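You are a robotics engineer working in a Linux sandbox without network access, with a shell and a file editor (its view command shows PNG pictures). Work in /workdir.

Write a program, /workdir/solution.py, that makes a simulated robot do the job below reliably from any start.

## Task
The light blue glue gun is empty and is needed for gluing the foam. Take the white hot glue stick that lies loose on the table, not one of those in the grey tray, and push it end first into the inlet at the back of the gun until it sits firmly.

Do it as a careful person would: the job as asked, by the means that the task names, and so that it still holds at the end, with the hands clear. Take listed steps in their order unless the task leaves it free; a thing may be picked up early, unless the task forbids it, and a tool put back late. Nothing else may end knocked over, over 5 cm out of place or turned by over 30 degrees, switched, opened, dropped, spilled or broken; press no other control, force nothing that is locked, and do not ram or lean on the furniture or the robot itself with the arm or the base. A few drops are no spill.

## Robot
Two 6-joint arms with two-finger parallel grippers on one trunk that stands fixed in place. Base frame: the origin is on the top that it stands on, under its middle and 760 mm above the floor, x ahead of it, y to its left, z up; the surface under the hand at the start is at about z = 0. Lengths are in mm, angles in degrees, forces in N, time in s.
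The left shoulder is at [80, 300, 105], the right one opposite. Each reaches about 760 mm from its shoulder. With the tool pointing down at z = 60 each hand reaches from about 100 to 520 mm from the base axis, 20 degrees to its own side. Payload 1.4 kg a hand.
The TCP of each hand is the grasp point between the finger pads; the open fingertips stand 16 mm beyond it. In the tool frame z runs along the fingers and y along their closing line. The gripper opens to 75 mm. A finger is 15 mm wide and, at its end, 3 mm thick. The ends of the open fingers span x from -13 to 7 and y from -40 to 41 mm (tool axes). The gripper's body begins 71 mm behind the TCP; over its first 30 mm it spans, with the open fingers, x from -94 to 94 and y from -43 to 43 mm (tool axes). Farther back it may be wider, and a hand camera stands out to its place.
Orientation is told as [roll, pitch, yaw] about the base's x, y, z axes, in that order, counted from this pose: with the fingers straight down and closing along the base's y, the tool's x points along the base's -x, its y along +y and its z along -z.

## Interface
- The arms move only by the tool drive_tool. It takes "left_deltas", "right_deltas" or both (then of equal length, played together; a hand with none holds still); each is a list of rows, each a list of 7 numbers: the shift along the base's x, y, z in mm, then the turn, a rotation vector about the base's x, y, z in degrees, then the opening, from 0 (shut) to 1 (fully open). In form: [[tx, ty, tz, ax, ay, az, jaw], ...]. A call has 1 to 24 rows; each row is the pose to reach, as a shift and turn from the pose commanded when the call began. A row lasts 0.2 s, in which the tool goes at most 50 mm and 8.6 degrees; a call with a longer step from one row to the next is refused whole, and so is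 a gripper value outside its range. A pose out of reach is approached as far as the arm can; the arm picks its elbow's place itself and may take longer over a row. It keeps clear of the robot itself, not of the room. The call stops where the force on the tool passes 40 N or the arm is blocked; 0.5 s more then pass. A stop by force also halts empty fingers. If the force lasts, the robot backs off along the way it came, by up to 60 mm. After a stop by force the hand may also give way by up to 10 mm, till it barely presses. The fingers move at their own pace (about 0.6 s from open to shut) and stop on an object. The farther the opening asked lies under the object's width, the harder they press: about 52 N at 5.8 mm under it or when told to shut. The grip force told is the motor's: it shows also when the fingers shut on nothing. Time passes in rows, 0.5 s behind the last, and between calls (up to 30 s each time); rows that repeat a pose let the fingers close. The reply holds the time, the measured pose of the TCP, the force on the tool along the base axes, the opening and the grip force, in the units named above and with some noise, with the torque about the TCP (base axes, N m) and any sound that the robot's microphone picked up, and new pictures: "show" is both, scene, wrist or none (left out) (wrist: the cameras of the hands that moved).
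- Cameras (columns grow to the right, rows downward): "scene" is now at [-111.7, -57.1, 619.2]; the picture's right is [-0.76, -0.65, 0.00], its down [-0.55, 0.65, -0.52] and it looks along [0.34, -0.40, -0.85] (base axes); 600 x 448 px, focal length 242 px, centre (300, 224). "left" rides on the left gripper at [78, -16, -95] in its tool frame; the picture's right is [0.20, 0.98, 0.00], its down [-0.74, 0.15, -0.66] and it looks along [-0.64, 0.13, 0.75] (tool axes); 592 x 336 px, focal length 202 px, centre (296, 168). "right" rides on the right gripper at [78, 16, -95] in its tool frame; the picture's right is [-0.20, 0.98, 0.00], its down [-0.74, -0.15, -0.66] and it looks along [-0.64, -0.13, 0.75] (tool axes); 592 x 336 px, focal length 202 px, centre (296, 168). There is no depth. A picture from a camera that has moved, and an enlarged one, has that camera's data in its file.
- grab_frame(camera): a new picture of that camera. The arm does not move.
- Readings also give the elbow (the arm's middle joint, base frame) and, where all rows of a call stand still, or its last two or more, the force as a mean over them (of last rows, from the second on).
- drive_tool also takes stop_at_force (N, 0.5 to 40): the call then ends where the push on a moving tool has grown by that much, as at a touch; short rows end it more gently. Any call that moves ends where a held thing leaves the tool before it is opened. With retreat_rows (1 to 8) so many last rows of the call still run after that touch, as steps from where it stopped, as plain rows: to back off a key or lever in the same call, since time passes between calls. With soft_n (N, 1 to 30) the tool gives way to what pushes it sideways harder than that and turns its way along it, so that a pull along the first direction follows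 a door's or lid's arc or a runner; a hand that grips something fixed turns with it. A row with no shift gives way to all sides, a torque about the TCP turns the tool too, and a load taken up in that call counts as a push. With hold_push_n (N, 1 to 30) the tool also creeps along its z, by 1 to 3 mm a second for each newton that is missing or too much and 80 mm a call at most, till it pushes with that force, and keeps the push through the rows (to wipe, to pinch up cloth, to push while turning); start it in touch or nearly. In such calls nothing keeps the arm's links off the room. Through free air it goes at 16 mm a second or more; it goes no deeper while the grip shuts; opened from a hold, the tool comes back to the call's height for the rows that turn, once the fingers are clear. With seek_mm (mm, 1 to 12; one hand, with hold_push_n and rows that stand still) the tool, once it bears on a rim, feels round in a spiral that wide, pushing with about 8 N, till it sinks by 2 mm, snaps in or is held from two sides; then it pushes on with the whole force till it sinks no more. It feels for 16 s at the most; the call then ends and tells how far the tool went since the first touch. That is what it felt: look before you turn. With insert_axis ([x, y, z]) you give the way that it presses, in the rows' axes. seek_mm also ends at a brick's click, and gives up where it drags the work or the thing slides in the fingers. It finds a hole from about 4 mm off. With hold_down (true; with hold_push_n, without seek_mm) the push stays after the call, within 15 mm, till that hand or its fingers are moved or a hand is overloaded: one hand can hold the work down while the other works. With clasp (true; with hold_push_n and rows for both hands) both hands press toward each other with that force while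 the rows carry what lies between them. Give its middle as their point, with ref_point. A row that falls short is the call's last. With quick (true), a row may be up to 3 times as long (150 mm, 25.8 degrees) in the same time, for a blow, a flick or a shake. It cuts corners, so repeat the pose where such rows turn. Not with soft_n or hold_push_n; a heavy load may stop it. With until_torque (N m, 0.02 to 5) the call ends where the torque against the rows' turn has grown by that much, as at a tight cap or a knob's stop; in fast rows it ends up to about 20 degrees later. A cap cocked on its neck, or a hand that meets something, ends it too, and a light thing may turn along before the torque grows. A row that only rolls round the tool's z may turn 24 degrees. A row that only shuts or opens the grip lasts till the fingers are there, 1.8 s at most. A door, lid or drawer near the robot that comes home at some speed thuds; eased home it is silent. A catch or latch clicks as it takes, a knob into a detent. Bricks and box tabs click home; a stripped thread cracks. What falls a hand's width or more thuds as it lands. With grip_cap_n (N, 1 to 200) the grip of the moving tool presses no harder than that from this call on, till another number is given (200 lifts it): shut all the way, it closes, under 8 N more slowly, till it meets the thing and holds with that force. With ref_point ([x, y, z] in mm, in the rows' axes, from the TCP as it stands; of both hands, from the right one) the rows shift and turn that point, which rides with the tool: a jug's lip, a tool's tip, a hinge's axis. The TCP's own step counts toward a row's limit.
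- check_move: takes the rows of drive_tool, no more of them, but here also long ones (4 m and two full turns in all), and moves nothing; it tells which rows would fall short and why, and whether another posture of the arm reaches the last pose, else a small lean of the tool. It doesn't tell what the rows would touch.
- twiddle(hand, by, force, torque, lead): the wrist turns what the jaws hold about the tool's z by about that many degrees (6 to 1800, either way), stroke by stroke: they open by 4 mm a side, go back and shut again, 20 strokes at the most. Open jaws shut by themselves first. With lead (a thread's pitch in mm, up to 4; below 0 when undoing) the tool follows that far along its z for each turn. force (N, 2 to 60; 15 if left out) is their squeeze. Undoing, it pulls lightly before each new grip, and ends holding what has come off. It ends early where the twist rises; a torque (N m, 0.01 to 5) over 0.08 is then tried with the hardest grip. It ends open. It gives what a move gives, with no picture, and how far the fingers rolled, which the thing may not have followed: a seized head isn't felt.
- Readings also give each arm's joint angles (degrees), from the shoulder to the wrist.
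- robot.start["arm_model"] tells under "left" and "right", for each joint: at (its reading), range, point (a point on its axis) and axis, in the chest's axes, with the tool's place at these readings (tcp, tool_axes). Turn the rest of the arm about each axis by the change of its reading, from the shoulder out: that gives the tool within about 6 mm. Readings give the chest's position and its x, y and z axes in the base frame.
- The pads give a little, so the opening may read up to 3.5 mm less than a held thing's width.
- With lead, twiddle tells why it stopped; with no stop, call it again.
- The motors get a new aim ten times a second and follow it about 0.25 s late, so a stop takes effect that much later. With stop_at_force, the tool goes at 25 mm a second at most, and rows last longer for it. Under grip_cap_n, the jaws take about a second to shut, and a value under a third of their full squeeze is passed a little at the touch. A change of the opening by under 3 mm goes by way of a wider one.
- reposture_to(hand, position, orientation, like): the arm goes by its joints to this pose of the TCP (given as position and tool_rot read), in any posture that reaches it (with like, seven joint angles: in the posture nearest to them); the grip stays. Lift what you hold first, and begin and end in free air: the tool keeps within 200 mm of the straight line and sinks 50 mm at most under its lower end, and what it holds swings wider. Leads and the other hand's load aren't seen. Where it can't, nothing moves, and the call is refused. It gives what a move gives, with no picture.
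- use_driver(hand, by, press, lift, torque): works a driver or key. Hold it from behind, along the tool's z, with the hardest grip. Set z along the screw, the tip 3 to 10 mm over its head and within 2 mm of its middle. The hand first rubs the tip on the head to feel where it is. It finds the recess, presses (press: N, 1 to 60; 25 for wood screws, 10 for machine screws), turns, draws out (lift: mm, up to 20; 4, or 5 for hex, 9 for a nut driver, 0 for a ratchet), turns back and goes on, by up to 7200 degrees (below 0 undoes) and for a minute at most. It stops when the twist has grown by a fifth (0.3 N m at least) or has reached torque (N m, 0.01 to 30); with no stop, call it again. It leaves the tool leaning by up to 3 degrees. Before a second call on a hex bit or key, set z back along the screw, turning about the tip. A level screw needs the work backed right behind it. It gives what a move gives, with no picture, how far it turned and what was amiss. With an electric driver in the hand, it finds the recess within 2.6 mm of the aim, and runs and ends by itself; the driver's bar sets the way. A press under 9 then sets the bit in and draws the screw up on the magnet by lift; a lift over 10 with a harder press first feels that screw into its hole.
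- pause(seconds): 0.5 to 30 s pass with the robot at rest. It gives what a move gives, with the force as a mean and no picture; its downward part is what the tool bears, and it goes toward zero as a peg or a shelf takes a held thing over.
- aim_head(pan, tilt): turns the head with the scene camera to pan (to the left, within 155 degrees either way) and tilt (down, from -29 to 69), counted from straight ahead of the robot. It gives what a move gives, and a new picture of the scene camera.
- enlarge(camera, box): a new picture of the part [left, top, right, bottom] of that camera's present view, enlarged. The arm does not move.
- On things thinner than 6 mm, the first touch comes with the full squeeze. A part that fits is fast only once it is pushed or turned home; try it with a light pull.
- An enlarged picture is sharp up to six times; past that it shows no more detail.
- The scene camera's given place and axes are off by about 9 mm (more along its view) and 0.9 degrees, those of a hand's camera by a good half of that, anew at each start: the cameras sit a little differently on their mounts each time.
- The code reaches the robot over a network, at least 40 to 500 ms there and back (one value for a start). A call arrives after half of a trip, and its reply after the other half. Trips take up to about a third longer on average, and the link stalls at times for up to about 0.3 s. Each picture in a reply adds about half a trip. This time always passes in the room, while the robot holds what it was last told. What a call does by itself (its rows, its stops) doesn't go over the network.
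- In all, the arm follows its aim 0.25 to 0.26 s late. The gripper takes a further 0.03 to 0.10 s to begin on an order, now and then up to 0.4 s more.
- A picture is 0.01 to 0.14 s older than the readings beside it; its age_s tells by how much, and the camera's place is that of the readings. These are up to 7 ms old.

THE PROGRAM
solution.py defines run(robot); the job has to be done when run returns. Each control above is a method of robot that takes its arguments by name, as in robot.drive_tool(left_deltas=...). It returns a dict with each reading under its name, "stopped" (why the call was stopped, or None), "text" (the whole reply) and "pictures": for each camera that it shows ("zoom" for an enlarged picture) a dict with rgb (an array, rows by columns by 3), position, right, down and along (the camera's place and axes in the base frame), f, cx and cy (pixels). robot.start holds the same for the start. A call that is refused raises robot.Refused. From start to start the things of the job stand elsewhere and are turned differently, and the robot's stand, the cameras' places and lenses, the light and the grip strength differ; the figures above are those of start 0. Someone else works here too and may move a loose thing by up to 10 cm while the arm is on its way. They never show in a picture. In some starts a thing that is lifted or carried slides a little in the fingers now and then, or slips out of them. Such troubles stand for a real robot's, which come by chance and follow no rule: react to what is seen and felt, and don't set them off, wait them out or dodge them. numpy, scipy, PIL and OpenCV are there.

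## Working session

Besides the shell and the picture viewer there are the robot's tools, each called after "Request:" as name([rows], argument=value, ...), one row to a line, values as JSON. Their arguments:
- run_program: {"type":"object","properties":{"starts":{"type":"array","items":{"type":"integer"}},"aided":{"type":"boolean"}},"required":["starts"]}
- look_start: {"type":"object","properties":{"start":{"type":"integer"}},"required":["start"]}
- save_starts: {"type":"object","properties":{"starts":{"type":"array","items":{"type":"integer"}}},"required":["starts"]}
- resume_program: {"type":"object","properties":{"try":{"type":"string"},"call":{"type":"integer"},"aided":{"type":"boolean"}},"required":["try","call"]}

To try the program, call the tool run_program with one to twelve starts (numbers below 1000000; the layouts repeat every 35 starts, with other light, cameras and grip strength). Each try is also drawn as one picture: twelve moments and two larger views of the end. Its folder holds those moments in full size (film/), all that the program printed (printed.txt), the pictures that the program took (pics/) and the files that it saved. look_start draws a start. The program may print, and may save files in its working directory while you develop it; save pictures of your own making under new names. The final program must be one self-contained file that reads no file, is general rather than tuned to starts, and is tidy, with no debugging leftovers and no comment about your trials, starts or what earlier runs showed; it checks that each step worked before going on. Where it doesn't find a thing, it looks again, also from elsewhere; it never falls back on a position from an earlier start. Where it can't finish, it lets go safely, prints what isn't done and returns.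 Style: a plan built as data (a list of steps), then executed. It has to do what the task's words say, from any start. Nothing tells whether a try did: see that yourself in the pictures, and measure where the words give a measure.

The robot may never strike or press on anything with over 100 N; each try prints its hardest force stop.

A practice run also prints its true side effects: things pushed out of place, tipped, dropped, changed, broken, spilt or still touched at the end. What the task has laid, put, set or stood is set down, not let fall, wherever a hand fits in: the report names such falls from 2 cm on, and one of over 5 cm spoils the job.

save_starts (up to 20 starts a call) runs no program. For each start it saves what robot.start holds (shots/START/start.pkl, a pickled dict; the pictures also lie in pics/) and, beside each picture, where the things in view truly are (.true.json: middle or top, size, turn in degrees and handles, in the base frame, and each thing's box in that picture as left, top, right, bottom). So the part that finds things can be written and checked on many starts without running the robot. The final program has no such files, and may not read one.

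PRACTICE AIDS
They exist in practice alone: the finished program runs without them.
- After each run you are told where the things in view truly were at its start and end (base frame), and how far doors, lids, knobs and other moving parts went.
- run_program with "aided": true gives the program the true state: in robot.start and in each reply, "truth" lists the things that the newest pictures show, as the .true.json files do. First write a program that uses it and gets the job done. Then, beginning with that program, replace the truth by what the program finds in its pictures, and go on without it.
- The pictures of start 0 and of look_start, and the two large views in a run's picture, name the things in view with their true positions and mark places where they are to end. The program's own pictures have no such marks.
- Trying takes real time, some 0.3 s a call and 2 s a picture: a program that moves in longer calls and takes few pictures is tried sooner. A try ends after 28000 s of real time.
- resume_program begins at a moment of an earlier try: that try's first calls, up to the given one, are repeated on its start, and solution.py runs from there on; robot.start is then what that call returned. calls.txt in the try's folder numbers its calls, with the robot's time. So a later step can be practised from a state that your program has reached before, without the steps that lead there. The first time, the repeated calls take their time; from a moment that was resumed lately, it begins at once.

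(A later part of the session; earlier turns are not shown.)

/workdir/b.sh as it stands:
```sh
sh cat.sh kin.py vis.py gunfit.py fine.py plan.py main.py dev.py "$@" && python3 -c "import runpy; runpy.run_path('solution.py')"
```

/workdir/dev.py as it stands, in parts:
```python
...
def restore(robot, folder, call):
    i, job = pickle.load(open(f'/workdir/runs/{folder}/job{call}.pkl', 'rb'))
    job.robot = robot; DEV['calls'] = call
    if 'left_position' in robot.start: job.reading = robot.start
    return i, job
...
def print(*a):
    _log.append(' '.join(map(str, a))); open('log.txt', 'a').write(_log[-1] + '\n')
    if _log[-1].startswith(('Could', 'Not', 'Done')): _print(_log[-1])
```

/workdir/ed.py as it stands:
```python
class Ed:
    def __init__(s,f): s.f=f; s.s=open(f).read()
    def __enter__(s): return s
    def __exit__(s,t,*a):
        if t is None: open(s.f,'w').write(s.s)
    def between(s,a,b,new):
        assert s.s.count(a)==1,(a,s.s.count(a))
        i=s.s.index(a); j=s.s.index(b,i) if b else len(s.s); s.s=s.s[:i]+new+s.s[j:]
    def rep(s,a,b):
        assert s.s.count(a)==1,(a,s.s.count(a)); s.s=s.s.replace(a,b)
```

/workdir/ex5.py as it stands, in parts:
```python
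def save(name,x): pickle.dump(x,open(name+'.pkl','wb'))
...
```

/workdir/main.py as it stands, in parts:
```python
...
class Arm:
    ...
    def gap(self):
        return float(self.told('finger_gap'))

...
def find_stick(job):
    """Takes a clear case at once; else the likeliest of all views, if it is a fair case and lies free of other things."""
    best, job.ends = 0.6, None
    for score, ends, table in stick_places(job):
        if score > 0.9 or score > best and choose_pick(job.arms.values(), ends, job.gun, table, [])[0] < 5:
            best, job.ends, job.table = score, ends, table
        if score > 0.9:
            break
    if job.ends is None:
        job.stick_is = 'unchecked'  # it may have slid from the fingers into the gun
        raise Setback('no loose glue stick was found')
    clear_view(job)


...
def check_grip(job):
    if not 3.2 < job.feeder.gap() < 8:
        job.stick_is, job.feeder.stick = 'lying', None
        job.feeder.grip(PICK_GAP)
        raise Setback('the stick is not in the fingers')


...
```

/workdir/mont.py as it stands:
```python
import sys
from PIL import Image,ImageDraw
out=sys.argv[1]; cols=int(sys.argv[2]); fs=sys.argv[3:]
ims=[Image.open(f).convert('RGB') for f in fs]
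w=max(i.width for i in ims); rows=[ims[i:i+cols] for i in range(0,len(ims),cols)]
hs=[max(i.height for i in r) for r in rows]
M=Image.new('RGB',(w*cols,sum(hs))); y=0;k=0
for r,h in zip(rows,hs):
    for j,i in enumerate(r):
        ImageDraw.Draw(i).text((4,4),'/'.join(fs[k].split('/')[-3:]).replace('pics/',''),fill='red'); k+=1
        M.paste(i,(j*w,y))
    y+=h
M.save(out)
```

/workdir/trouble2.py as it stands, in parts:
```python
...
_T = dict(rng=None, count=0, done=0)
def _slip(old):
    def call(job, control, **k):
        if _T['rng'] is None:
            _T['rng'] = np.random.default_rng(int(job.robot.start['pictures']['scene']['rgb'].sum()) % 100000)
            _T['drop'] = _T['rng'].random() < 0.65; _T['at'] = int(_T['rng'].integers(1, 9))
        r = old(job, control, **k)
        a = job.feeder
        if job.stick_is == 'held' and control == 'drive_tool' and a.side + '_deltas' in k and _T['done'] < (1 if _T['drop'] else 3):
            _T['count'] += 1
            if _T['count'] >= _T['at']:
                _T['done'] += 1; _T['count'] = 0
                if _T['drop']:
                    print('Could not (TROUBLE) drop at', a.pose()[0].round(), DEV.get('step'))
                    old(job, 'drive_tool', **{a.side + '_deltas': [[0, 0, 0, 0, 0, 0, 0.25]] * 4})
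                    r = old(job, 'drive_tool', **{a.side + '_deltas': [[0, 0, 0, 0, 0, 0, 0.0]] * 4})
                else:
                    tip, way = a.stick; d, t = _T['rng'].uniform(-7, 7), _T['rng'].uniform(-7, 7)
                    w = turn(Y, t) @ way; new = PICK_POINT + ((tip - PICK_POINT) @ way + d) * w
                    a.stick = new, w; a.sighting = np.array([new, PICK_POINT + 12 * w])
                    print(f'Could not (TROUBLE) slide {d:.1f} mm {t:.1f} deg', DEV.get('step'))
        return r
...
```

```bash
cd /workdir && cat > /tmp/e3.py <<'E'
import sys; sys.path.insert(0,'/workdir')
from ed import Ed
with Ed('main.py') as e:
    e.rep("""        job.stick_is = 'unchecked'  # it may have slid from the fingers into the gun
""","")
    e.rep("""    if not 3.2 < job.feeder.gap() < 8:
        job.stick_is, job.feeder.stick = 'lying', None
""","""    \"\"\"A stick that is lost after the way to the gun has begun may have slid into it.\"\"\"
    if not 3.2 < job.feeder.gap() < 8:
        job.stick_is, job.feeder.stick = 'unchecked' if job.feeds else 'lying', None
""")
with Ed('trouble2.py') as e:
    e.rep("_T['drop'] = _T['rng'].random() < 0.65; _T['at'] = int(_T['rng'].integers(1, 9))","_T['drop'] = _T['rng'].random() < 0.4; _T['at'] = int(_T['rng'].integers(3, 9)) + 14 * _T['drop']")
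E
python3 /tmp/e3.py; sh b.sh trouble2.py
```

```text
(no output)
```

Request:
run_program(starts=[158,70001,70012,70023,70030,70009,70005,70033], aided=true)

```text
start 158: the program ran to its end; ended at 450 s after 366 calls; force stops 0; side effects: none; picture: runs/040_start158/film.png
truly, at the start (base frame, mm): glue gun inlet top [298.0, -179.0, 69.0], turned -89.0 degrees; bamboo board middle [361.0, 284.0, 8.0], turned -97.0 degrees; card fence middle [300.0, 300.0, 16.0], turned -126.0 degrees; glue gun cord middle [346.0, -351.0, 6.0]; felt pen middle [301.0, 237.0, 21.0], turned -37.0 degrees; glue gun middle [290.0, -196.0, 53.0], turned 64.0 degrees; glue gun trigger middle [293.0, -188.0, 29.0], turned to -0.0 degrees (shut 0.0, open 24.0); long foam slab middle [565.0, 270.0, 11.0], turned -96.0 degrees; glue gun plug middle [558.0, -370.0, 45.0], turned -90.0 degrees; foam crumb middle [545.0, 398.0, 3.0], turned -25.0 degrees; foam crumb middle [508.0, 152.0, 3.0], turned -75.0 degrees; pen cap middle [254.0, 174.0, 22.0], turned -37.0 degrees; pen cap middle [540.0, -167.0, 10.0], turned 179.0 degrees; pen cap middle [570.0, -171.0, 10.0], turned 180.0 degrees; hot glue stick middle [430.0, -85.0, 7.0], turned -5.0 degrees; hot glue stick middle [446.0, -87.0, 7.0], turned -4.0 degrees
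truly, at the end (base frame, mm): hot glue stick middle [314.0, -172.0, 97.0], turned 168.0 degrees; glue gun inlet top [329.0, -133.0, 69.0], turned -82.0 degrees; card fence middle [300.0, 300.0, 16.0], turned -126.0 degrees; felt pen middle [301.0, 237.0, 21.0], turned -37.0 degrees; glue gun middle [322.0, -151.0, 53.0], turned 70.0 degrees; pen cap middle [254.0, 174.0, 22.0], turned -37.0 degrees; bamboo board middle [361.0, 284.0, 8.0], turned -97.0 degrees; glue gun cord middle [350.0, -339.0, 6.0]; glue gun trigger middle [325.0, -143.0, 29.0], turned to -0.0 degrees (shut 0.0, open 24.0)
truly, parts that move: glue gun trigger turns from 0 (shut) to 24 (open) degrees: -0 at the start, -0 to -0 on the way, -0 at the end; wire stand turns from 0 (shut) to 125 (open) degrees: -0 at the start, -0 to -0 on the way, -0 at the end; socket switch turns from -11 (shut) to 11 (open) degrees: -11 at the start, -11 to -11 on the way, -11 at the end
Could not (TROUBLE) slide 6.3 mm 4.1 deg put its tip into the inlet
Could not (TROUBLE) slide -1.4 mm 6.0 deg put its tip into the inlet
Could not (TROUBLE) slide 0.6 mm 1.5 deg put its tip into the inlet
Could not put its tip into the inlet: the stick did not enter the inlet.
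Could not put its tip into the inlet: the stick was not seen at the inlet.
Could not put its tip into the inlet: the left hand fell short.
Could not bring the stick behind the inlet: it has to be taken anew.
Done: the stick sits firmly in the gun.

start 70001: the program ran to its end; ended at 344 s after 388 calls; force stops 0; side effects: none; picture: runs/040_start70001/film.png
truly, at the start (base frame, mm): glue gun inlet top [283.0, -183.0, 69.0], turned -91.0 degrees; bamboo board middle [311.0, 284.0, 8.0], turned -97.0 degrees; glue gun plug middle [508.0, -370.0, 45.0], turned -90.0 degrees; glue gun cord middle [296.0, -347.0, 6.0]; long foam slab middle [515.0, 270.0, 11.0], turned -96.0 degrees; glue gun middle [274.0, -200.0, 53.0], turned 62.0 degrees; glue gun trigger middle [278.0, -193.0, 29.0], turned to -0.0 degrees (shut 0.0, open 24.0); card fence middle [250.0, 300.0, 16.0], turned -126.0 degrees; pen cap middle [490.0, -167.0, 10.0], turned 179.0 degrees; felt pen middle [251.0, 237.0, 21.0], turned -37.0 degrees; foam crumb middle [458.0, 152.0, 3.0], turned -75.0 degrees; pen cap middle [520.0, -171.0, 10.0], turned 180.0 degrees; craft chick middle [531.0, 436.0, 38.0], turned -104.0 degrees; socket switch middle [587.0, -370.0, 38.0], turned to -11.0 degrees (shut -11.0, open 11.0); pen cap middle [550.0, -167.0, 10.0], turned -180.0 degrees; hot glue stick middle [396.0, -87.0, 7.0], turned -4.0 degrees
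truly, at the end (base frame, mm): hot glue stick middle [262.0, -218.0, 97.0], turned 45.0 degrees; glue gun inlet top [282.0, -182.0, 69.0], turned -91.0 degrees; glue gun middle [273.0, -198.0, 53.0], turned 62.0 degrees; glue gun trigger middle [277.0, -191.0, 29.0], turned to -0.0 degrees (shut 0.0, open 24.0); card fence middle [250.0, 300.0, 16.0], turned -126.0 degrees; glue gun cord middle [296.0, -347.0, 6.0]; felt pen middle [251.0, 237.0, 21.0], turned -37.0 degrees; bamboo board middle [311.0, 284.0, 8.0], turned -97.0 degrees; pen cap middle [204.0, 174.0, 22.0], turned -37.0 degrees; wire stand middle [303.0, -143.0, 9.0], turned to -0.0 degrees (shut 0.0, open 125.0)
truly, parts that move: glue gun trigger turns from 0 (shut) to 24 (open) degrees: -0 at the start, -0 to -0 on the way, -0 at the end; socket switch turns from -11 (shut) to 11 (open) degrees: -11 at the start, -11 to -11 on the way, -11 at the end; wire stand turns from 0 (shut) to 125 (open) degrees: -0 at the start, -0 to -0 on the way, -0 at the end
Could not put its tip into the inlet: the gun is not where it was.
Could not (TROUBLE) slide -5.7 mm 3.7 deg clear the view
Could not (TROUBLE) slide 5.2 mm -6.6 deg put its tip into the inlet
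Could not (TROUBLE) slide -0.2 mm -2.2 deg put its tip into the inlet
Could not put its tip into the inlet: the stick did not enter the inlet.
Done: the stick sits firmly in the gun.

start 70012: the program ran to its end; ended at 489 s after 351 calls; force stops 0; side effects: none; picture: runs/040_start70012/film.png
truly, at the start (base frame, mm): glue gun inlet top [305.0, -107.0, 69.0], turned -97.0 degrees; bamboo board middle [361.0, 334.0, 8.0], turned -97.0 degrees; glue gun cord middle [348.0, -295.0, 6.0]; felt pen middle [301.0, 287.0, 21.0], turned -37.0 degrees; card fence middle [300.0, 350.0, 16.0], turned -126.0 degrees; glue gun plug middle [558.0, -320.0, 45.0], turned -90.0 degrees; pen cap middle [254.0, 224.0, 22.0], turned -37.0 degrees; long foam slab middle [565.0, 320.0, 11.0], turned -96.0 degrees; glue gun middle [294.0, -122.0, 53.0], turned 55.0 degrees; glue gun trigger middle [299.0, -115.0, 29.0], turned to -0.0 degrees (shut 0.0, open 24.0); card offcut middle [438.0, 95.0, 0.0], turned -70.0 degrees; small foam block middle [538.0, 135.0, 11.0], turned -81.0 degrees; card offcut middle [410.0, 86.0, 0.0], turned 0.0 degrees; pen cap middle [540.0, -117.0, 10.0], turned 179.0 degrees; socket switch middle [637.0, -320.0, 38.0], turned to -11.0 degrees (shut -11.0, open 11.0); card offcut middle [466.0, 86.0, 0.0], turned 70.0 degrees
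truly, at the end (base frame, mm): hot glue stick middle [285.0, -138.0, 97.0], turned 80.0 degrees; glue gun inlet top [309.0, -104.0, 69.0], turned -97.0 degrees; glue gun middle [298.0, -120.0, 53.0], turned 56.0 degrees; glue gun cord middle [348.0, -295.0, 6.0]; felt pen middle [301.0, 287.0, 21.0], turned -37.0 degrees; pen cap middle [254.0, 224.0, 22.0], turned -37.0 degrees; card fence middle [300.0, 350.0, 16.0], turned -126.0 degrees; glue gun trigger middle [303.0, -113.0, 29.0], turned to -0.0 degrees (shut 0.0, open 24.0)
truly, parts that move: glue gun trigger turns from 0 (shut) to 24 (open) degrees: -0 at the start, -0 to -0 on the way, -0 at the end; socket switch turns from -11 (shut) to 11 (open) degrees: -11 at the start, -11 to -11 on the way, -11 at the end; wire stand turns from 0 (shut) to 125 (open) degrees: -0 at the start, -0 to 0.1 on the way, -0 at the end
Could not (TROUBLE) drop at [ 280. -139.  128.] put its tip into the inlet
Could not put its tip into the inlet: the stick is not in the fingers.
Could not check the stick in the gun: it is not seen at its full depth.
Could not take hold of gun and stick: the stick is not in the fingers.
Could not check the stick in the gun: the stick is not in the gun.
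Could not pick the stick up: the stick is not where it was.
Could not pick the stick up: the stick is not in the fingers.
Could not pick the stick up: the stick is not in the fingers.
Done: the stick sits firmly in the gun.

start 70023: the program ran to its end; ended at 442 s after 472 calls; force stops 0; side effects: none; picture: runs/040_start70023/film.png
truly, at the start (base frame, mm): hot glue stick middle [348.0, -387.0, 4.0], turned -71.0 degrees; glue gun inlet top [325.0, -197.0, 69.0], turned 30.0 degrees; bamboo board middle [361.0, 284.0, 8.0], turned -97.0 degrees; glue gun cord middle [378.0, -318.0, 7.0]; glue gun middle [343.0, -196.0, 53.0], turned -177.0 degrees; card fence middle [300.0, 300.0, 16.0], turned -126.0 degrees; felt pen middle [301.0, 237.0, 21.0], turned -37.0 degrees; long foam slab middle [565.0, 270.0, 11.0], turned -96.0 degrees; glue gun plug middle [558.0, -370.0, 45.0], turned -90.0 degrees; foam crumb middle [545.0, 398.0, 3.0], turned -25.0 degrees; foam crumb middle [508.0, 152.0, 3.0], turned -75.0 degrees; pen cap middle [254.0, 174.0, 22.0], turned -37.0 degrees; pen cap middle [540.0, -167.0, 10.0], turned 179.0 degrees; pen cap middle [570.0, -171.0, 10.0], turned 180.0 degrees; craft chick middle [581.0, 436.0, 38.0], turned -104.0 degrees; hot glue stick middle [430.0, -85.0, 7.0], turned -5.0 degrees
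truly, at the end (base frame, mm): hot glue stick middle [356.0, -196.0, 97.0], turned -114.0 degrees; glue gun inlet top [315.0, -199.0, 69.0], turned 32.0 degrees; card fence middle [300.0, 300.0, 16.0], turned -126.0 degrees; felt pen middle [301.0, 237.0, 21.0], turned -37.0 degrees; pen cap middle [254.0, 174.0, 22.0], turned -37.0 degrees; glue gun middle [333.0, -197.0, 53.0], turned -175.0 degrees; bamboo board middle [361.0, 284.0, 8.0], turned -97.0 degrees; glue gun trigger middle [325.0, -198.0, 29.0], turned to -0.0 degrees (shut 0.0, open 24.0)
truly, parts that move: glue gun trigger turns from 0 (shut) to 24 (open) degrees: -0 at the start, -0 to -0 on the way, -0 at the end; socket switch turns from -11 (shut) to 11 (open) degrees: -11 at the start, -11 to -11 on the way, -11 at the end; wire stand turns from 0 (shut) to 125 (open) degrees: -0 at the start, -0 to -0 on the way, 0 at the end
Could not (TROUBLE) drop at [ 396. -215.  129.] put its tip into the inlet
Could not put its tip into the inlet: the stick is not in the fingers.
Could not check the stick in the gun: the stick is not in the gun.
Could not bring the stick behind the inlet: the gun is not where it was.
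Done: the stick sits firmly in the gun.

start 70030: the program ran to its end; ended at 190 s after 125 calls; force stops 0; side effects: none; picture: runs/040_start70030/film.png
truly, at the start (base frame, mm): hot glue stick middle [472.0, -252.0, 4.0], turned -118.0 degrees; glue gun inlet top [281.0, -257.0, 69.0], turned 115.0 degrees; bamboo board middle [361.0, 284.0, 8.0], turned -97.0 degrees; glue gun cord middle [345.0, -312.0, 7.0]; card fence middle [300.0, 300.0, 16.0], turned -126.0 degrees; glue gun middle [281.0, -239.0, 53.0], turned -93.0 degrees; felt pen middle [301.0, 237.0, 21.0], turned -37.0 degrees; glue gun trigger middle [281.0, -247.0, 29.0], turned to -0.0 degrees (shut 0.0, open 24.0); glue gun plug middle [558.0, -370.0, 45.0], turned -90.0 degrees; long foam slab middle [565.0, 270.0, 11.0], turned -96.0 degrees; foam crumb middle [545.0, 398.0, 3.0], turned -25.0 degrees; foam crumb middle [508.0, 152.0, 3.0], turned -75.0 degrees; pen cap middle [254.0, 174.0, 22.0], turned -37.0 degrees; pen cap middle [540.0, -167.0, 10.0], turned 179.0 degrees; pen cap middle [570.0, -171.0, 10.0], turned 180.0 degrees; craft chick middle [581.0, 436.0, 38.0], turned -104.0 degrees
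truly, at the end (base frame, mm): hot glue stick middle [287.0, -218.0, 98.0], turned -71.0 degrees; glue gun inlet top [285.0, -259.0, 69.0], turned 113.0 degrees; glue gun middle [286.0, -240.0, 53.0], turned -94.0 degrees; glue gun trigger middle [285.0, -248.0, 29.0], turned to -0.0 degrees (shut 0.0, open 24.0); card fence middle [300.0, 300.0, 16.0], turned -126.0 degrees; felt pen middle [301.0, 237.0, 21.0], turned -37.0 degrees; wire stand middle [282.0, -303.0, 9.0], turned to -0.0 degrees (shut 0.0, open 125.0); pen cap middle [254.0, 174.0, 22.0], turned -37.0 degrees; bamboo board middle [361.0, 284.0, 8.0], turned -97.0 degrees; glue gun cord middle [346.0, -311.0, 7.0]
truly, parts that move: glue gun trigger turns from 0 (shut) to 24 (open) degrees: -0 at the start, -0 to -0 on the way, -0 at the end; wire stand turns from 0 (shut) to 125 (open) degrees: -0 at the start, -0 to -0 on the way, -0 at the end; socket switch turns from -11 (shut) to 11 (open) degrees: -11 at the start, -11 to -11 on the way, -11 at the end
Could not (TROUBLE) slide 6.9 mm -5.8 deg put its tip into the inlet
Could not (TROUBLE) slide -2.9 mm 3.9 deg feed it in
Done: the stick sits firmly in the gun.

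start 70009: the program ran to its end; ended at 567 s after 369 calls; force stops 2, the hardest at 48 N; side effects: none; picture: runs/040_start70009/film.png
truly, at the start (base frame, mm): hot glue stick middle [200.0, -384.0, 4.0], turned -80.0 degrees; glue gun inlet top [191.0, -193.0, 69.0], turned 26.0 degrees; bamboo board middle [361.0, 284.0, 8.0], turned -97.0 degrees; card fence middle [300.0, 300.0, 16.0], turned -126.0 degrees; felt pen middle [301.0, 237.0, 21.0], turned -37.0 degrees; long foam slab middle [565.0, 270.0, 11.0], turned -96.0 degrees; foam crumb middle [508.0, 152.0, 3.0], turned -75.0 degrees; pen cap middle [254.0, 174.0, 22.0], turned -37.0 degrees; small foam block middle [538.0, 85.0, 11.0], turned -81.0 degrees; card offcut middle [438.0, 45.0, 0.0], turned -70.0 degrees; foam egg middle [552.0, 515.0, 27.0], turned -160.0 degrees; card offcut middle [410.0, 36.0, 0.0], turned 0.0 degrees; foam wing middle [660.0, 346.0, 5.0], turned -110.0 degrees; foam wing middle [667.0, 311.0, 5.0], turned 75.0 degrees; card offcut middle [466.0, 36.0, 0.0], turned 70.0 degrees; foam flower middle [673.0, 235.0, 5.0], turned -90.0 degrees
truly, at the end (base frame, mm): hot glue stick middle [227.0, -194.0, 98.0], turned -82.0 degrees; glue gun inlet top [186.0, -194.0, 69.0], turned 25.0 degrees; glue gun middle [204.0, -195.0, 53.0], turned 178.0 degrees; card fence middle [300.0, 300.0, 16.0], turned -126.0 degrees; felt pen middle [301.0, 237.0, 21.0], turned -37.0 degrees; glue gun trigger middle [196.0, -194.0, 29.0], turned to -0.0 degrees (shut 0.0, open 24.0); pen cap middle [254.0, 174.0, 22.0], turned -37.0 degrees; bamboo board middle [361.0, 284.0, 8.0], turned -97.0 degrees; glue gun cord middle [352.0, -331.0, 6.0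]; wire stand middle [141.0, -192.0, 9.0], turned to -0.0 degrees (shut 0.0, open 125.0)
truly, parts that move: wire stand turns from 0 (shut) to 125 (open) degrees: -0 at the start, -0 to -0 on the way, -0 at the end; glue gun trigger turns from 0 (shut) to 24 (open) degrees: -0 at the start, -0 to -0 on the way, -0 at the end; socket switch turns from -11 (shut) to 11 (open) degrees: -11 at the start, -11 to -11 on the way, -11 at the end
Could not (TROUBLE) slide -6.1 mm -1.1 deg bring the stick behind the inlet
Could not put its tip into the inlet: the stick was not seen at the inlet.
Could not (TROUBLE) slide 3.3 mm -4.8 deg clear the view
Could not (TROUBLE) slide 4.7 mm -2.6 deg bring the stick behind the inlet
Could not feed it in: the stick jammed in the inlet.
Could not put its tip into the inlet: the stick was not seen at the inlet.
Could not bring the stick behind the inlet: it has to be taken anew.
Could not put its tip into the inlet: the stick was not seen at the inlet.
Could not put its tip into the inlet: the stick was not seen at the inlet.
Could not put its tip into the inlet: the stick was not seen at the inlet.
Could not bring the stick behind the inlet: it has to be taken anew.
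Done: the stick sits firmly in the gun.

start 70005: the program ran to its end; ended at 442 s after 410 calls; force stops 0; side effects: none; picture: runs/040_start70005/film.png
truly, at the start (base frame, mm): hot glue stick middle [493.0, -282.0, 4.0], turned 125.0 degrees; glue gun inlet top [299.0, -304.0, 70.0], turned 114.0 degrees; glue gun middle [299.0, -286.0, 55.0], turned -89.0 degrees; glue gun trigger middle [301.0, -294.0, 31.0], turned to -0.0 degrees (shut 0.0, open 24.0); bamboo board middle [361.0, 234.0, 8.0], turned -97.0 degrees; glue gun cord middle [349.0, -362.0, 7.0]; card fence middle [300.0, 250.0, 16.0], turned -126.0 degrees; wire stand middle [304.0, -349.0, 11.0], turned to -0.0 degrees (shut 0.0, open 125.0); felt pen middle [301.0, 187.0, 21.0], turned -37.0 degrees; pen cap middle [540.0, -217.0, 10.0], turned 179.0 degrees; foam crumb middle [545.0, 348.0, 3.0], turned -25.0 degrees; hot glue stick middle [430.0, -135.0, 7.0], turned -5.0 degrees; hot glue stick middle [446.0, -137.0, 7.0], turned -4.0 degrees; glue stick tray middle [455.0, -135.0, 8.0], turned -94.0 degrees; hot glue stick middle [462.0, -135.0, 7.0], turned -3.0 degrees; hot glue stick middle [478.0, -137.0, 7.0], turned -5.0 degrees
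truly, at the end (base frame, mm): glue gun inlet top [299.0, -304.0, 70.0], turned 114.0 degrees; glue gun middle [299.0, -286.0, 55.0], turned -89.0 degrees; glue gun trigger middle [301.0, -294.0, 31.0], turned to -0.0 degrees (shut 0.0, open 24.0); card fence middle [300.0, 250.0, 16.0], turned -126.0 degrees; felt pen middle [301.0, 187.0, 21.0], turned -37.0 degrees; wire stand middle [304.0, -349.0, 11.0], turned to -0.0 degrees (shut 0.0, open 125.0); bamboo board middle [361.0, 234.0, 8.0], turned -97.0 degrees; pen cap middle [254.0, 124.0, 22.0], turned -37.0 degrees
truly, parts that move: glue gun trigger turns from 0 (shut) to 24 (open) degrees: -0 at the start, -0 to -0 on the way, -0 at the end; wire stand turns from 0 (shut) to 125 (open) degrees: -0 at the start, -0 to -0 on the way, -0 at the end; socket switch turns from -11 (shut) to 11 (open) degrees: -11 at the start, -11 to -11 on the way, -11 at the end
Could not (TROUBLE) drop at [ 296. -242.  128.] put its tip into the inlet
Could not put its tip into the inlet: the stick is not in the fingers.
Could not check the stick in the gun: the stick is not in the gun.
Could not find the loose stick: no loose glue stick was found.
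Could not find the loose stick: no loose glue stick was found.
Could not pick the stick up: the stick is not where it was.
Could not find the loose stick: no loose glue stick was found.
Not done: the stick is not in the gun.

start 70033: the program ran to its end; ended at 349 s after 236 calls; force stops 0; side effects: none; picture: runs/040_start70033/film.png
truly, at the start (base frame, mm): glue gun inlet top [323.0, -232.0, 69.0], turned -69.0 degrees; glue gun middle [321.0, -251.0, 53.0], turned 83.0 degrees; glue gun trigger middle [322.0, -243.0, 29.0], turned to -0.0 degrees (shut 0.0, open 24.0); bamboo board middle [361.0, 234.0, 8.0], turned -97.0 degrees; card fence middle [300.0, 250.0, 16.0], turned -126.0 degrees; glue gun cord middle [349.0, -394.0, 6.0]; wire stand middle [328.0, -188.0, 9.0], turned to -0.0 degrees (shut 0.0, open 125.0); felt pen middle [301.0, 187.0, 21.0], turned -37.0 degrees; foam crumb middle [545.0, 348.0, 3.0], turned -25.0 degrees; pen cap middle [540.0, -217.0, 10.0], turned 179.0 degrees; hot glue stick middle [430.0, -135.0, 7.0], turned -5.0 degrees; hot glue stick middle [446.0, -137.0, 7.0], turned -4.0 degrees; glue stick tray middle [455.0, -135.0, 8.0], turned -94.0 degrees; hot glue stick middle [462.0, -135.0, 7.0], turned -3.0 degrees; hot glue stick middle [478.0, -137.0, 7.0], turned -5.0 degrees; long foam slab middle [565.0, 220.0, 11.0], turned -96.0 degrees
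truly, at the end (base frame, mm): hot glue stick middle [323.0, -274.0, 97.0], turned -177.0 degrees; glue gun inlet top [327.0, -233.0, 69.0], turned -69.0 degrees; glue gun middle [325.0, -252.0, 53.0], turned 83.0 degrees; glue gun trigger middle [326.0, -244.0, 29.0], turned to -0.0 degrees (shut 0.0, open 24.0); card fence middle [300.0, 250.0, 16.0], turned -126.0 degrees; felt pen middle [301.0, 187.0, 21.0], turned -37.0 degrees; wire stand middle [333.0, -189.0, 9.0], turned to -0.0 degrees (shut 0.0, open 125.0); bamboo board middle [361.0, 234.0, 8.0], turned -97.0 degrees; glue gun cord middle [350.0, -393.0, 6.0]; pen cap middle [254.0, 124.0, 22.0], turned -37.0 degrees
truly, parts that move: glue gun trigger turns from 0 (shut) to 24 (open) degrees: -0 at the start, -0 to -0 on the way, -0 at the end; wire stand turns from 0 (shut) to 125 (open) degrees: -0 at the start, -0 to -0 on the way, -0 at the end; socket switch turns from -11 (shut) to 11 (open) degrees: -11 at the start, -11 to -11 on the way, -11 at the end
Could not bring the stick behind the inlet: the left arm found no free way.
Could not (TROUBLE) drop at [ 288. -301.  130.] put its tip into the inlet
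Could not put its tip into the inlet: the stick is not in the fingers.
Could not check the stick in the gun: the stick is not in the gun.
Done: the stick sits firmly in the gun.
```

```bash
cd /workdir && cat > gmv.sh <<'E'
# usage: gmv.sh RUN : when the gun moved
grep -n "gun \[[0-9]*, \|^Could\|^==" runs/$1/log.txt | sed -E 's/^([0-9]+): *(.{0,44}).* (gun \[[0-9]+, [^]]*\]).*/\1 \3 \2/' | awk '/Could/{print; next} {k=$3 $4 $5 $6} k!=p{print} {p=k}' | cut -c1-100
E
sh gmv.sh 040_start158; grep -n "stick \[" runs/040_start70005/log.txt | sed -E 's/^([0-9]+):.*(stick \[[^]]*\]).*/\1 \2/' | uniq -f1 | tail -3; grep "loose" runs/040_start70005/log.txt | grep -v == | awk '$2>0.4' | sed -E 's/ +/ /g; s/ 3.5//g' | head -14; grep -n "  !" runs/040_start70009/log.txt runs/039_start166/log.txt | cut -c1-220
```

```text
1:== clear the view (call 0, t 0.0, real 0) 
4 gun [290, -196, 53, 64, 0] == check the hand cameras (call 2, t 6.3, re
60:Could not (TROUBLE) slide 6.3 mm 4.1 deg put its tip into the inlet
90:Could not (TROUBLE) slide -1.4 mm 6.0 deg put its tip into the inlet
135:Could not (TROUBLE) slide 0.6 mm 1.5 deg put its tip into the inlet
156 gun [290, -195, 53, 64, 0] stick off 0 tip [-3.3 -0.   0.5] way [-2.3  
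191 gun [290, -193, 53, 63, 0] stick off 0 tip [-3.5 -0.7 -0.5] way [-2.9  
198 gun [290, -192, 53, 63, 0] stick off 0 tip [-3.5 -0.7 -0.5] way [-3.   
205 gun [290, -191, 53, 63, 0] stick off 0 tip [-3.4 -0.2 -0.4] way [-3.4  
257 gun [290, -190, 53, 63, 0] stick off 0 tip [-3.   0.2 -1.3] way [ 0.1 -
264 gun [291, -189, 53, 63, 0] stick off 0 tip [-3.  -0.  -1.1] way [-0.1 -
278 gun [291, -187, 53, 63, 0] stick off 0 tip [-3.3 -0.8 -1. ] way [ 0.1 -
285 gun [291, -186, 53, 63, 0] stick off 0 tip [-3.5 -1.2 -0.7] way [ 0.4 -
287:Could not put its tip into the inlet: the stick did not enter the inlet.
291 gun [291, -185, 53, 63, 0] == find the glue gun (call 137, t 141.8, rea
311:Could not put its tip into the inlet: the stick was not seen at the inlet.
352 gun [292, -185, 53, 63, 0] stick off 0 tip [-3.3  1.4 -3.2] way [-3.6 -
377 gun [292, -184, 53, 63, 0] stick off 0 tip [-3.5  3.8 -0.8] way [-4.8 -
384 gun [293, -183, 53, 63, 0] stick off 0 tip [-3.7  2.9 -2. ] way [-4.5 -
399 gun [296, -181, 53, 63, 0] stick off 0 tip [-3.3  0.9 -2. ] way [-4.2 -
420 gun [296, -179, 53, 63, 0] stick off 0 tip [-2.4 -0.5  1.2] way [-3.9 -
465 gun [297, -177, 53, 63, 0] stick off 0 tip [0.9 0.1 0.5] way [-3.1 -3.4
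470:Could not put its tip into the inlet: the left hand fell short.
471 gun [298, -177, 53, 63, 0] == clear the view (call 226, t 241.2, real 3
474 gun [318, -155, 53, 71, 0] == find the glue gun (call 228, t 247.4, rea
478:Could not bring the stick behind the inlet: it has to be taken anew.
622 gun [318, -154, 53, 71, 0] stick off 0 tip [ 5.8 -0.1 -0.5] way [ 0.  -
638 gun [317, -151, 53, 70, 0] creep [26.4  3. ] [26.4 -0.  -1.3]
661 gun [321, -152, 53, 69, 0] == push the stick home (call 349, t 421.1, r
669 gun [322, -151, 55, 70, 1] == let go of both (call 356, t 431.3, real 6
674 gun [322, -151, 53, 70, 0] == find the gun again (call 362, t 446.2, re
122 stick [296, -230, 123]
129 stick [295, -230, 122]
140 stick [293, -228, 106]
 loose 1.00 [ 496.4 -333.3 497.8 -233.6]
 loose 0.55 [ 581.5 -203.9 582.8 -94.5]
 loose 0.70 [ 537.5 -177. 539. -75.1]
 loose 0.48 [ 582.3 -209.5 583.6 -100.]
 loose 0.68 [ 574.8 -199. 575.8 -90.3]
 loose 0.59 [ 579.2 -263.5 573.4 -170.7]
 loose 0.44 [517.9 -93.6 614.9 -93.1]
 loose 0.71 [467.9 374.1 461.1 479.6]
Could not find the loose stick: no loose glue stick was found.
 loose 0.52 [ 581.5 -204.1 582.8 -94.5]
 loose 0.46 [ 582.3 -209.7 583.6 -99.9]
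 loose 0.71 [ 575. -199. 575.9 -90.8]
 loose 0.41 [ 562.1 -202.5 559.2 -88.3]
 loose 0.63 [465.7 391.7 459.8 483.9]
runs/040_start70009/log.txt:32:    ! 22 ['stopped in row 6 (right hand): the force on the tool changed by as much as was asked; the commanded pose now l']
runs/040_start70009/log.txt:36:    ! 25 ['stopped in row 3 (right hand): the force on the tool passed its limit at 48 N (the readings are from after the']
runs/040_start70009/log.txt:247:    ! 133 ['stopped in row 13 (right hand): the force on the tool changed by as much as was asked; the commanded pose now ']
runs/040_start70009/log.txt:248:    ! 136 ['stopped in row 3 (right hand): the force on the tool passed its limit at 47 N (the readings are from after the']
runs/040_start70009/log.txt:277:    ! 155 ['stopped in row 7 (right hand): the force on the tool changed by as much as was asked; the commanded pose now l']
runs/040_start70009/log.txt:435:    ! 241 ['stopped in row 13 (right hand): the force on the tool changed by as much as was asked; the commanded pose now ']
runs/040_start70009/log.txt:464:    ! 263 ['stopped in row 6 (right hand): the force on the tool changed by as much as was asked; the commanded pose now l']
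runs/039_start166/log.txt:32:    ! 20 ['stopped in row 6 (right hand): the force on the tool changed by as much as was asked; the commanded pose now l']
runs/039_start166/log.txt:37:    ! 24 ['stopped in row 2 (right hand): the force on the tool passed its limit at 46 N (the readings are from after the']
```

```bash
cd /workdir && ls runs/040_start70005/film runs/040_start70005/pics | head -30; python3 - <<'E'
from PIL import Image
im=Image.open('/workdir/runs/040_start70005/film.png'); print(im.size)
im.crop((0,600,640,1000)).resize((1280,800),Image.LANCZOS).save('/workdir/my/m.png')
E
```

```text
runs/040_start70005/film:
00_0s.png
01_22s.png
02_66s.png
03_89s.png
04_115s.png
05_138s.png
06_185s.png
07_212s.png
08_264s.png
09_307s.png
10_387s.png
11_442s.png

runs/040_start70005/pics:
000_left.json
000_left.png
000_right.json
000_right.png
000_scene.json
000_scene.png
004_left.json
004_left.png
005_right.json
005_right.png
006_scene.json
006_scene.png
007_zoom.json
007_zoom.png
008_zoom.json
(1280, 1000)
```

View /workdir/my/m.png

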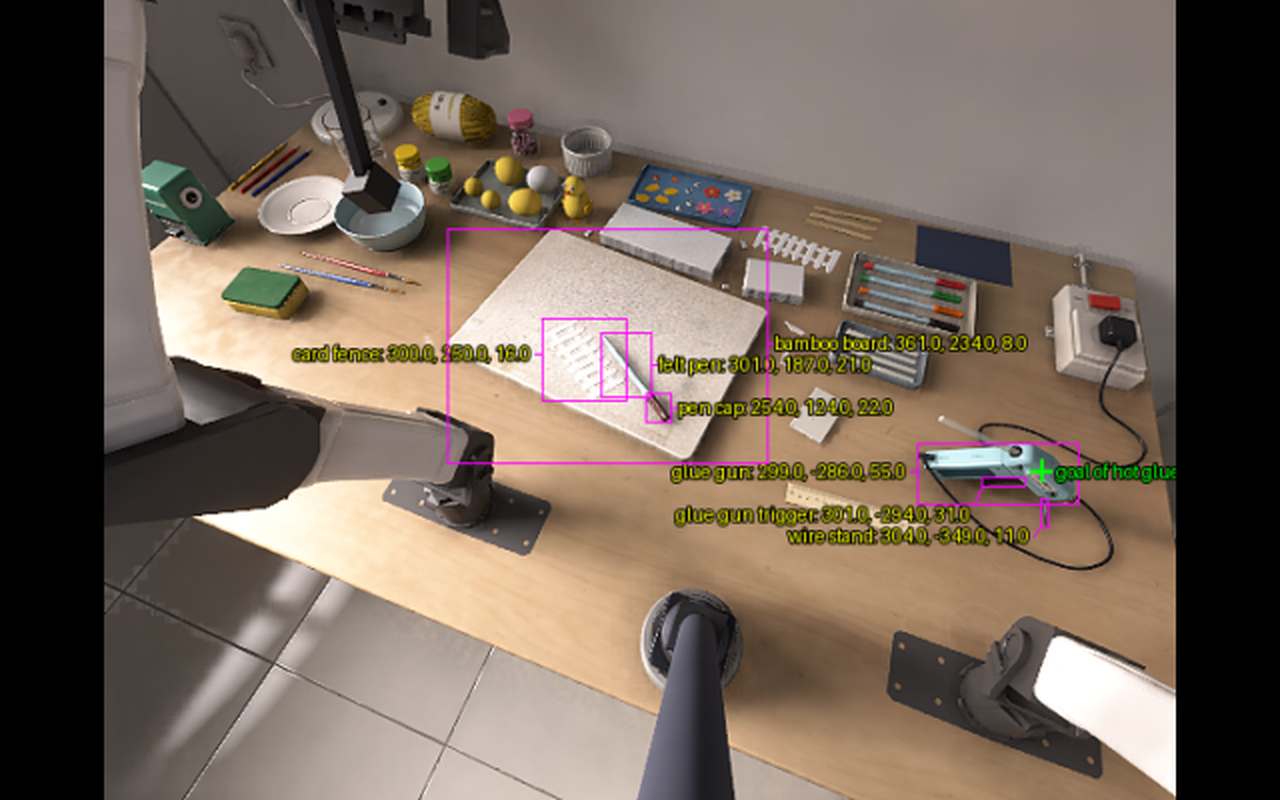

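```bash
cd /workdir && sed -n 455,476p runs/040_start158/log.txt | cut -c1-170; grep -E "^(22[0-9]|219) " runs/040_start158/calls.txt | cut -c1-150; echo; sed -n 29,38p runs/040_start70009/log.txt | cut -c1-120; sed -n 246,249p runs/040_start70009/log.txt | cut -c1-100;  sed -n 30,39p runs/039_start166/log.txt | cut -c1-100; grep -n "aim_head\|grab_frame" runs/040_start70005/calls.txt | sed -n 4,18p | cut -c1-70
```

```text
    #209 sides 1.00 off [0.5 0.6] w 7.1 len 83
    #210 gun share 0.88 shift [ -5.8 -13.6  -3.9] turn [-0.5 -1.   4. ]
    bias left [ -5.7  10.8 -12.7] [-12.7   9.   -4.2]
  stick off 0 tip [ 4.5  0.3 -0.4] way [-3.1 -3.3] gun [296, -179, 53, 63, 0] stick [273, -223, 117] in-gun [ 8.5  0.5 -1.7] D 8.3
    #211 sides 0.54 off [2.3 1.8] w 6.3 len 44
    out 57.6
    #212 gun share 0.92 shift [ 13.6  -3.6 -18.1] turn [-0.5 -0.4  0.4]
    #213 sides 1.00 off [0.6 0.6] w 7.1 len 84
    #214 gun share 0.86 shift [ -5.6 -12.8  -4.4] turn [-0.9 -0.9  3.8]
    bias left [ -6.8   9.7 -12. ] [-12.7   9.   -4.1]
  stick off 0 tip [0.9 0.1 0.5] way [-3.1 -3.4] gun [297, -177, 53, 63, 0] stick [273, -222, 120] in-gun [ 5.7  1.  -0.1] D 5.4
  creep [0.9 6.2] [0.9 0.1 0.5] gun [297, -177, 53, 63, 0] stick [273, -222, 120] in-gun [ 5.7  1.  -0.1] D 5.4
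    ! 224 ["left hand out of reach, approached as far as the arm can: row 1 (row 1: the arm can't take that pose from this"]
    ! 225 ["left hand out of reach, approached as far as the arm can: row 1 (row 1: the arm can't take that pose from this"]
    ! 226 ["left hand out of reach, approached as far as the arm can: row 1 (row 1: the arm can't take that pose from this"]
Could not put its tip into the inlet: the left hand fell short.
== clear the view (call 226, t 241.2, real 365) gun [298, -177, 53, 63, 0] stick [275, -221, 118] in-gun [ 7.9  0.5 -0.9] D 7.3
    ! 227 ["left hand out of reach, approached as far as the arm can: row 1 (row 1: the arm can't take that pose from this"]
    way left [-62.  59.  16.  72. -31.  45.] [  0. -25.  62.  80.   0.   0.] 39
== find the glue gun (call 228, t 247.4, real 372) gun [318, -155, 53, 71, 0] stick [276, 298, 406] in-gun [214.3 187.2 505. ] D -460.9
    standing 0.89 [ 304.9 -174.4   94. ] 71
    #215 gun share 0.93 shift [ 14.1  -2.6 -18.1] turn [-0.5 -0.3  0.6]
219 235.3 s enlarge
220 235.7 s enlarge
221 237.3 s drive_tool
222 237.5 s enlarge
223 237.9 s enlarge
224 239.4 s drive_tool
225 240.3 s drive_tool
226 241.2 s drive_tool
227 242.1 s drive_tool
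228 247.4 s drive_tool
229 248.6 s aim_head

    #6 sides 1.00 off [0.4 0.3] w 7.2 len 92
    end 0.72 -0.7
    bias right [ 6.7  3.9 -0. ] [0.  0.  0.3]
    ! 22 ['stopped in row 6 (right hand): the force on the tool changed by as much as was asked; the commanded pose now 
    down [ 206.1 -385.4   17.8] [-2.6  2.   1.8]
    down [ 205.2 -385.    16.2] [ 0.3  4.  14.7]
    down [ 202.8 -384.8   14. ] [ 0.2  6.3 26.8]
    ! 25 ['stopped in row 3 (right hand): the force on the tool passed its limit at 48 N (the readings are from after th
    down [ 204.8 -385.2   16.3] [ 1.4  5.4 12.6]
    grip right 0 5.8 at [ 201.8 -385.6   15.6]
    way right [  1. -25.  63.  79.  -1.   1.] [ -9. -30. 140.  68.  -8. -99.] 29
    ! 133 ['stopped in row 13 (right hand): the force on the tool changed by as much as was asked; t
    ! 136 ['stopped in row 3 (right hand): the force on the tool passed its limit at 47 N (the readi
    grip right 27.9 27.7 at [ 197.8 -389.8   17.7]
    end 0.94 -0.1
    bias right [-10.8   9.4  -0.4] [ 0.   0.  -1.6]
    ! 20 ['stopped in row 6 (right hand): the force on the tool changed by as much as was asked; the
    down [ 231.7 -386.7   18.1] [-1.   0.2  1.9]
    down [ 231.4 -386.3   16.6] [ 0.7  4.  13.8]
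    down [ 230.3 -386.5   14.4] [-2.2  5.8 23.8]
    down [ 228.  -385.8   12.4] [-7.2 10.5 35.2]
    ! 24 ['stopped in row 2 (right hand): the force on the tool passed its limit at 46 N (the readin
    down [ 230.7 -386.4   16.1] [-1.1  4.8 17.1]
    grip right 0 5.8 at [ 232.3 -387.3   14.7]
9:9 11.6 s aim_head
83:83 98.7 s aim_head
100:100 134.6 s aim_head
104:104 138.3 s aim_head
119:119 152.2 s aim_head
134:134 164.7 s aim_head
150:150 179.6 s grab_frame
159:159 187.6 s grab_frame
161:161 189.7 s grab_frame
164:164 194.8 s grab_frame
173:173 202.7 s grab_frame
175:175 204.9 s grab_frame
177:177 208.9 s aim_head
181:181 212.1 s aim_head
196:196 223.3 s aim_head
```

```bash
cd /workdir && python3 mont.py my/m.png 3 runs/040_start70005/pics/1{5,6,7}?_{left,right}.png 2>&1 | tail -1; ls runs/040_start70005/pics/1{5,6,7}?_{left,right}.png; python3 - <<'E'
from PIL import Image
im=Image.open('/workdir/my/m.png'); print(im.size); im.resize((1400,im.height*1400//im.width),Image.LANCZOS).save('/workdir/my/m.png')
import glob,re
import numpy as np
rows=[]
for d in sorted(glob.glob('/workdir/runs/0[34][0-9]*')):
    if int(d[14:17])<35: continue
    try: L=[l.strip() for l in open(d+'/log.txt')]
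    except: continue
    seq=[]
    for l in L:
        if l.startswith('down'):
            v=[float(x) for x in re.findall(r'-?[\d.]+',l)]; seq.append((v[2],v[5]))
        elif l.startswith('grip') and seq:
            rows.append((d.split('start')[1],seq[-6:],l.split()[3])); seq=[]
        elif l.startswith('sides') or 'sides' in l: seq=[]
for r in rows[::3]: print(r[0],' '.join(f'{z:.0f}:{f:.0f}' for z,f in r[1]),'>',r[2],end=' | ')
E
```

```text
FileNotFoundError: [Errno 2] No such file or directory: 'runs/040_start70005/pics/15?_left.png'
runs/040_start70005/pics/170_left.png
(1280, 800)
41 27:1 26:8 > 5.3 | 85 18:-0 18:7 > 5.7 | 101 18:2 17:9 > 5.3 | 77 31:0 > 0.0 | 92 13:3 12:14 > 5.8 | 95 16:2 15:8 > 5.4 | 98 19:1 18:8 > 5.5 | 107 16:-0 15:6 > 5.6 | 114 14:1 13:16 > 5.5 | 128 13:2 12:13 > 5.6 | 137 16:0 15:7 > 5.8 | 141 16:0 16:8 > 5.4 | 146 21:1 20:8 > 5.5 | 150 19:-0 18:7 > 5.2 | 73 19:0 18:7 > 5.4 | 155 17:-1 15:5 14:8 > 5.7 | 157 21:1 21:9 > 5.7 | 160 6:2 5:7 4:13 > 5.8 | 166 18:2 17:14 14:24 12:35 16:17 > 5.8 | 158 21:0 20:4 > 5.7 | 70009 18:2 16:15 14:27 16:13 > 5.8 | 70012 20:0 19:10 > 5.3 | 70012 19:-0 16:5 15:5 > 4.8 | 70030 14:-1 13:6 > 5.7 | ls: cannot access 'runs/040_start70005/pics/15?_left.png': No such file or directory
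ls: cannot access 'runs/040_start70005/pics/15?_right.png': No such file or directory
ls: cannot access 'runs/040_start70005/pics/16?_left.png': No such file or directory
ls: cannot access 'runs/040_start70005/pics/16?_right.png': No such file or directory
ls: cannot access 'runs/040_start70005/pics/17?_right.png': No such file or directory
```

View /workdir/my/m.png

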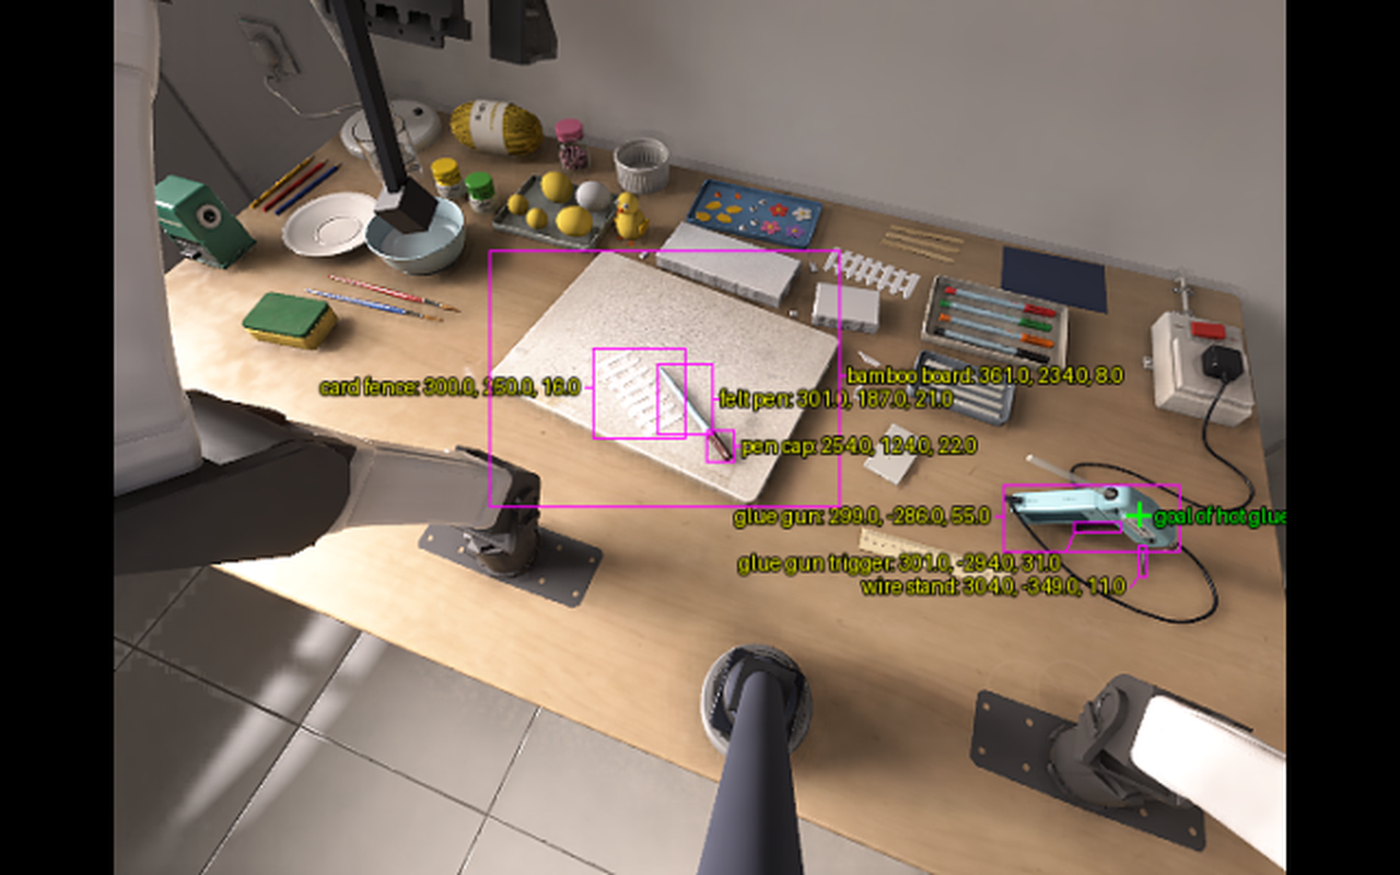

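```bash
cd /workdir && ls runs/040_start70005/pics/*_{left,right}.png | xargs -n1 basename | tr '\n' ' '; python3 mont.py my/m.png 3 $(ls runs/040_start70005/pics/*_{left,right}.png | sort | sed -n 5,10p)
```

```text
000_left.png 000_right.png 004_left.png 005_right.png 170_left.png 180_left.png 182_left.png 185_right.png 195_right.png 197_right.png 251_left.png 260_left.png 262_left.png 266_right.png 275_right.png 277_right.png 328_left.png 337_left.png 339_left.png 342_right.png 352_right.png 354_right.png 412_left.png 422_left.png 424_left.png 427_right.png 436_right.png 438_right.png 
```

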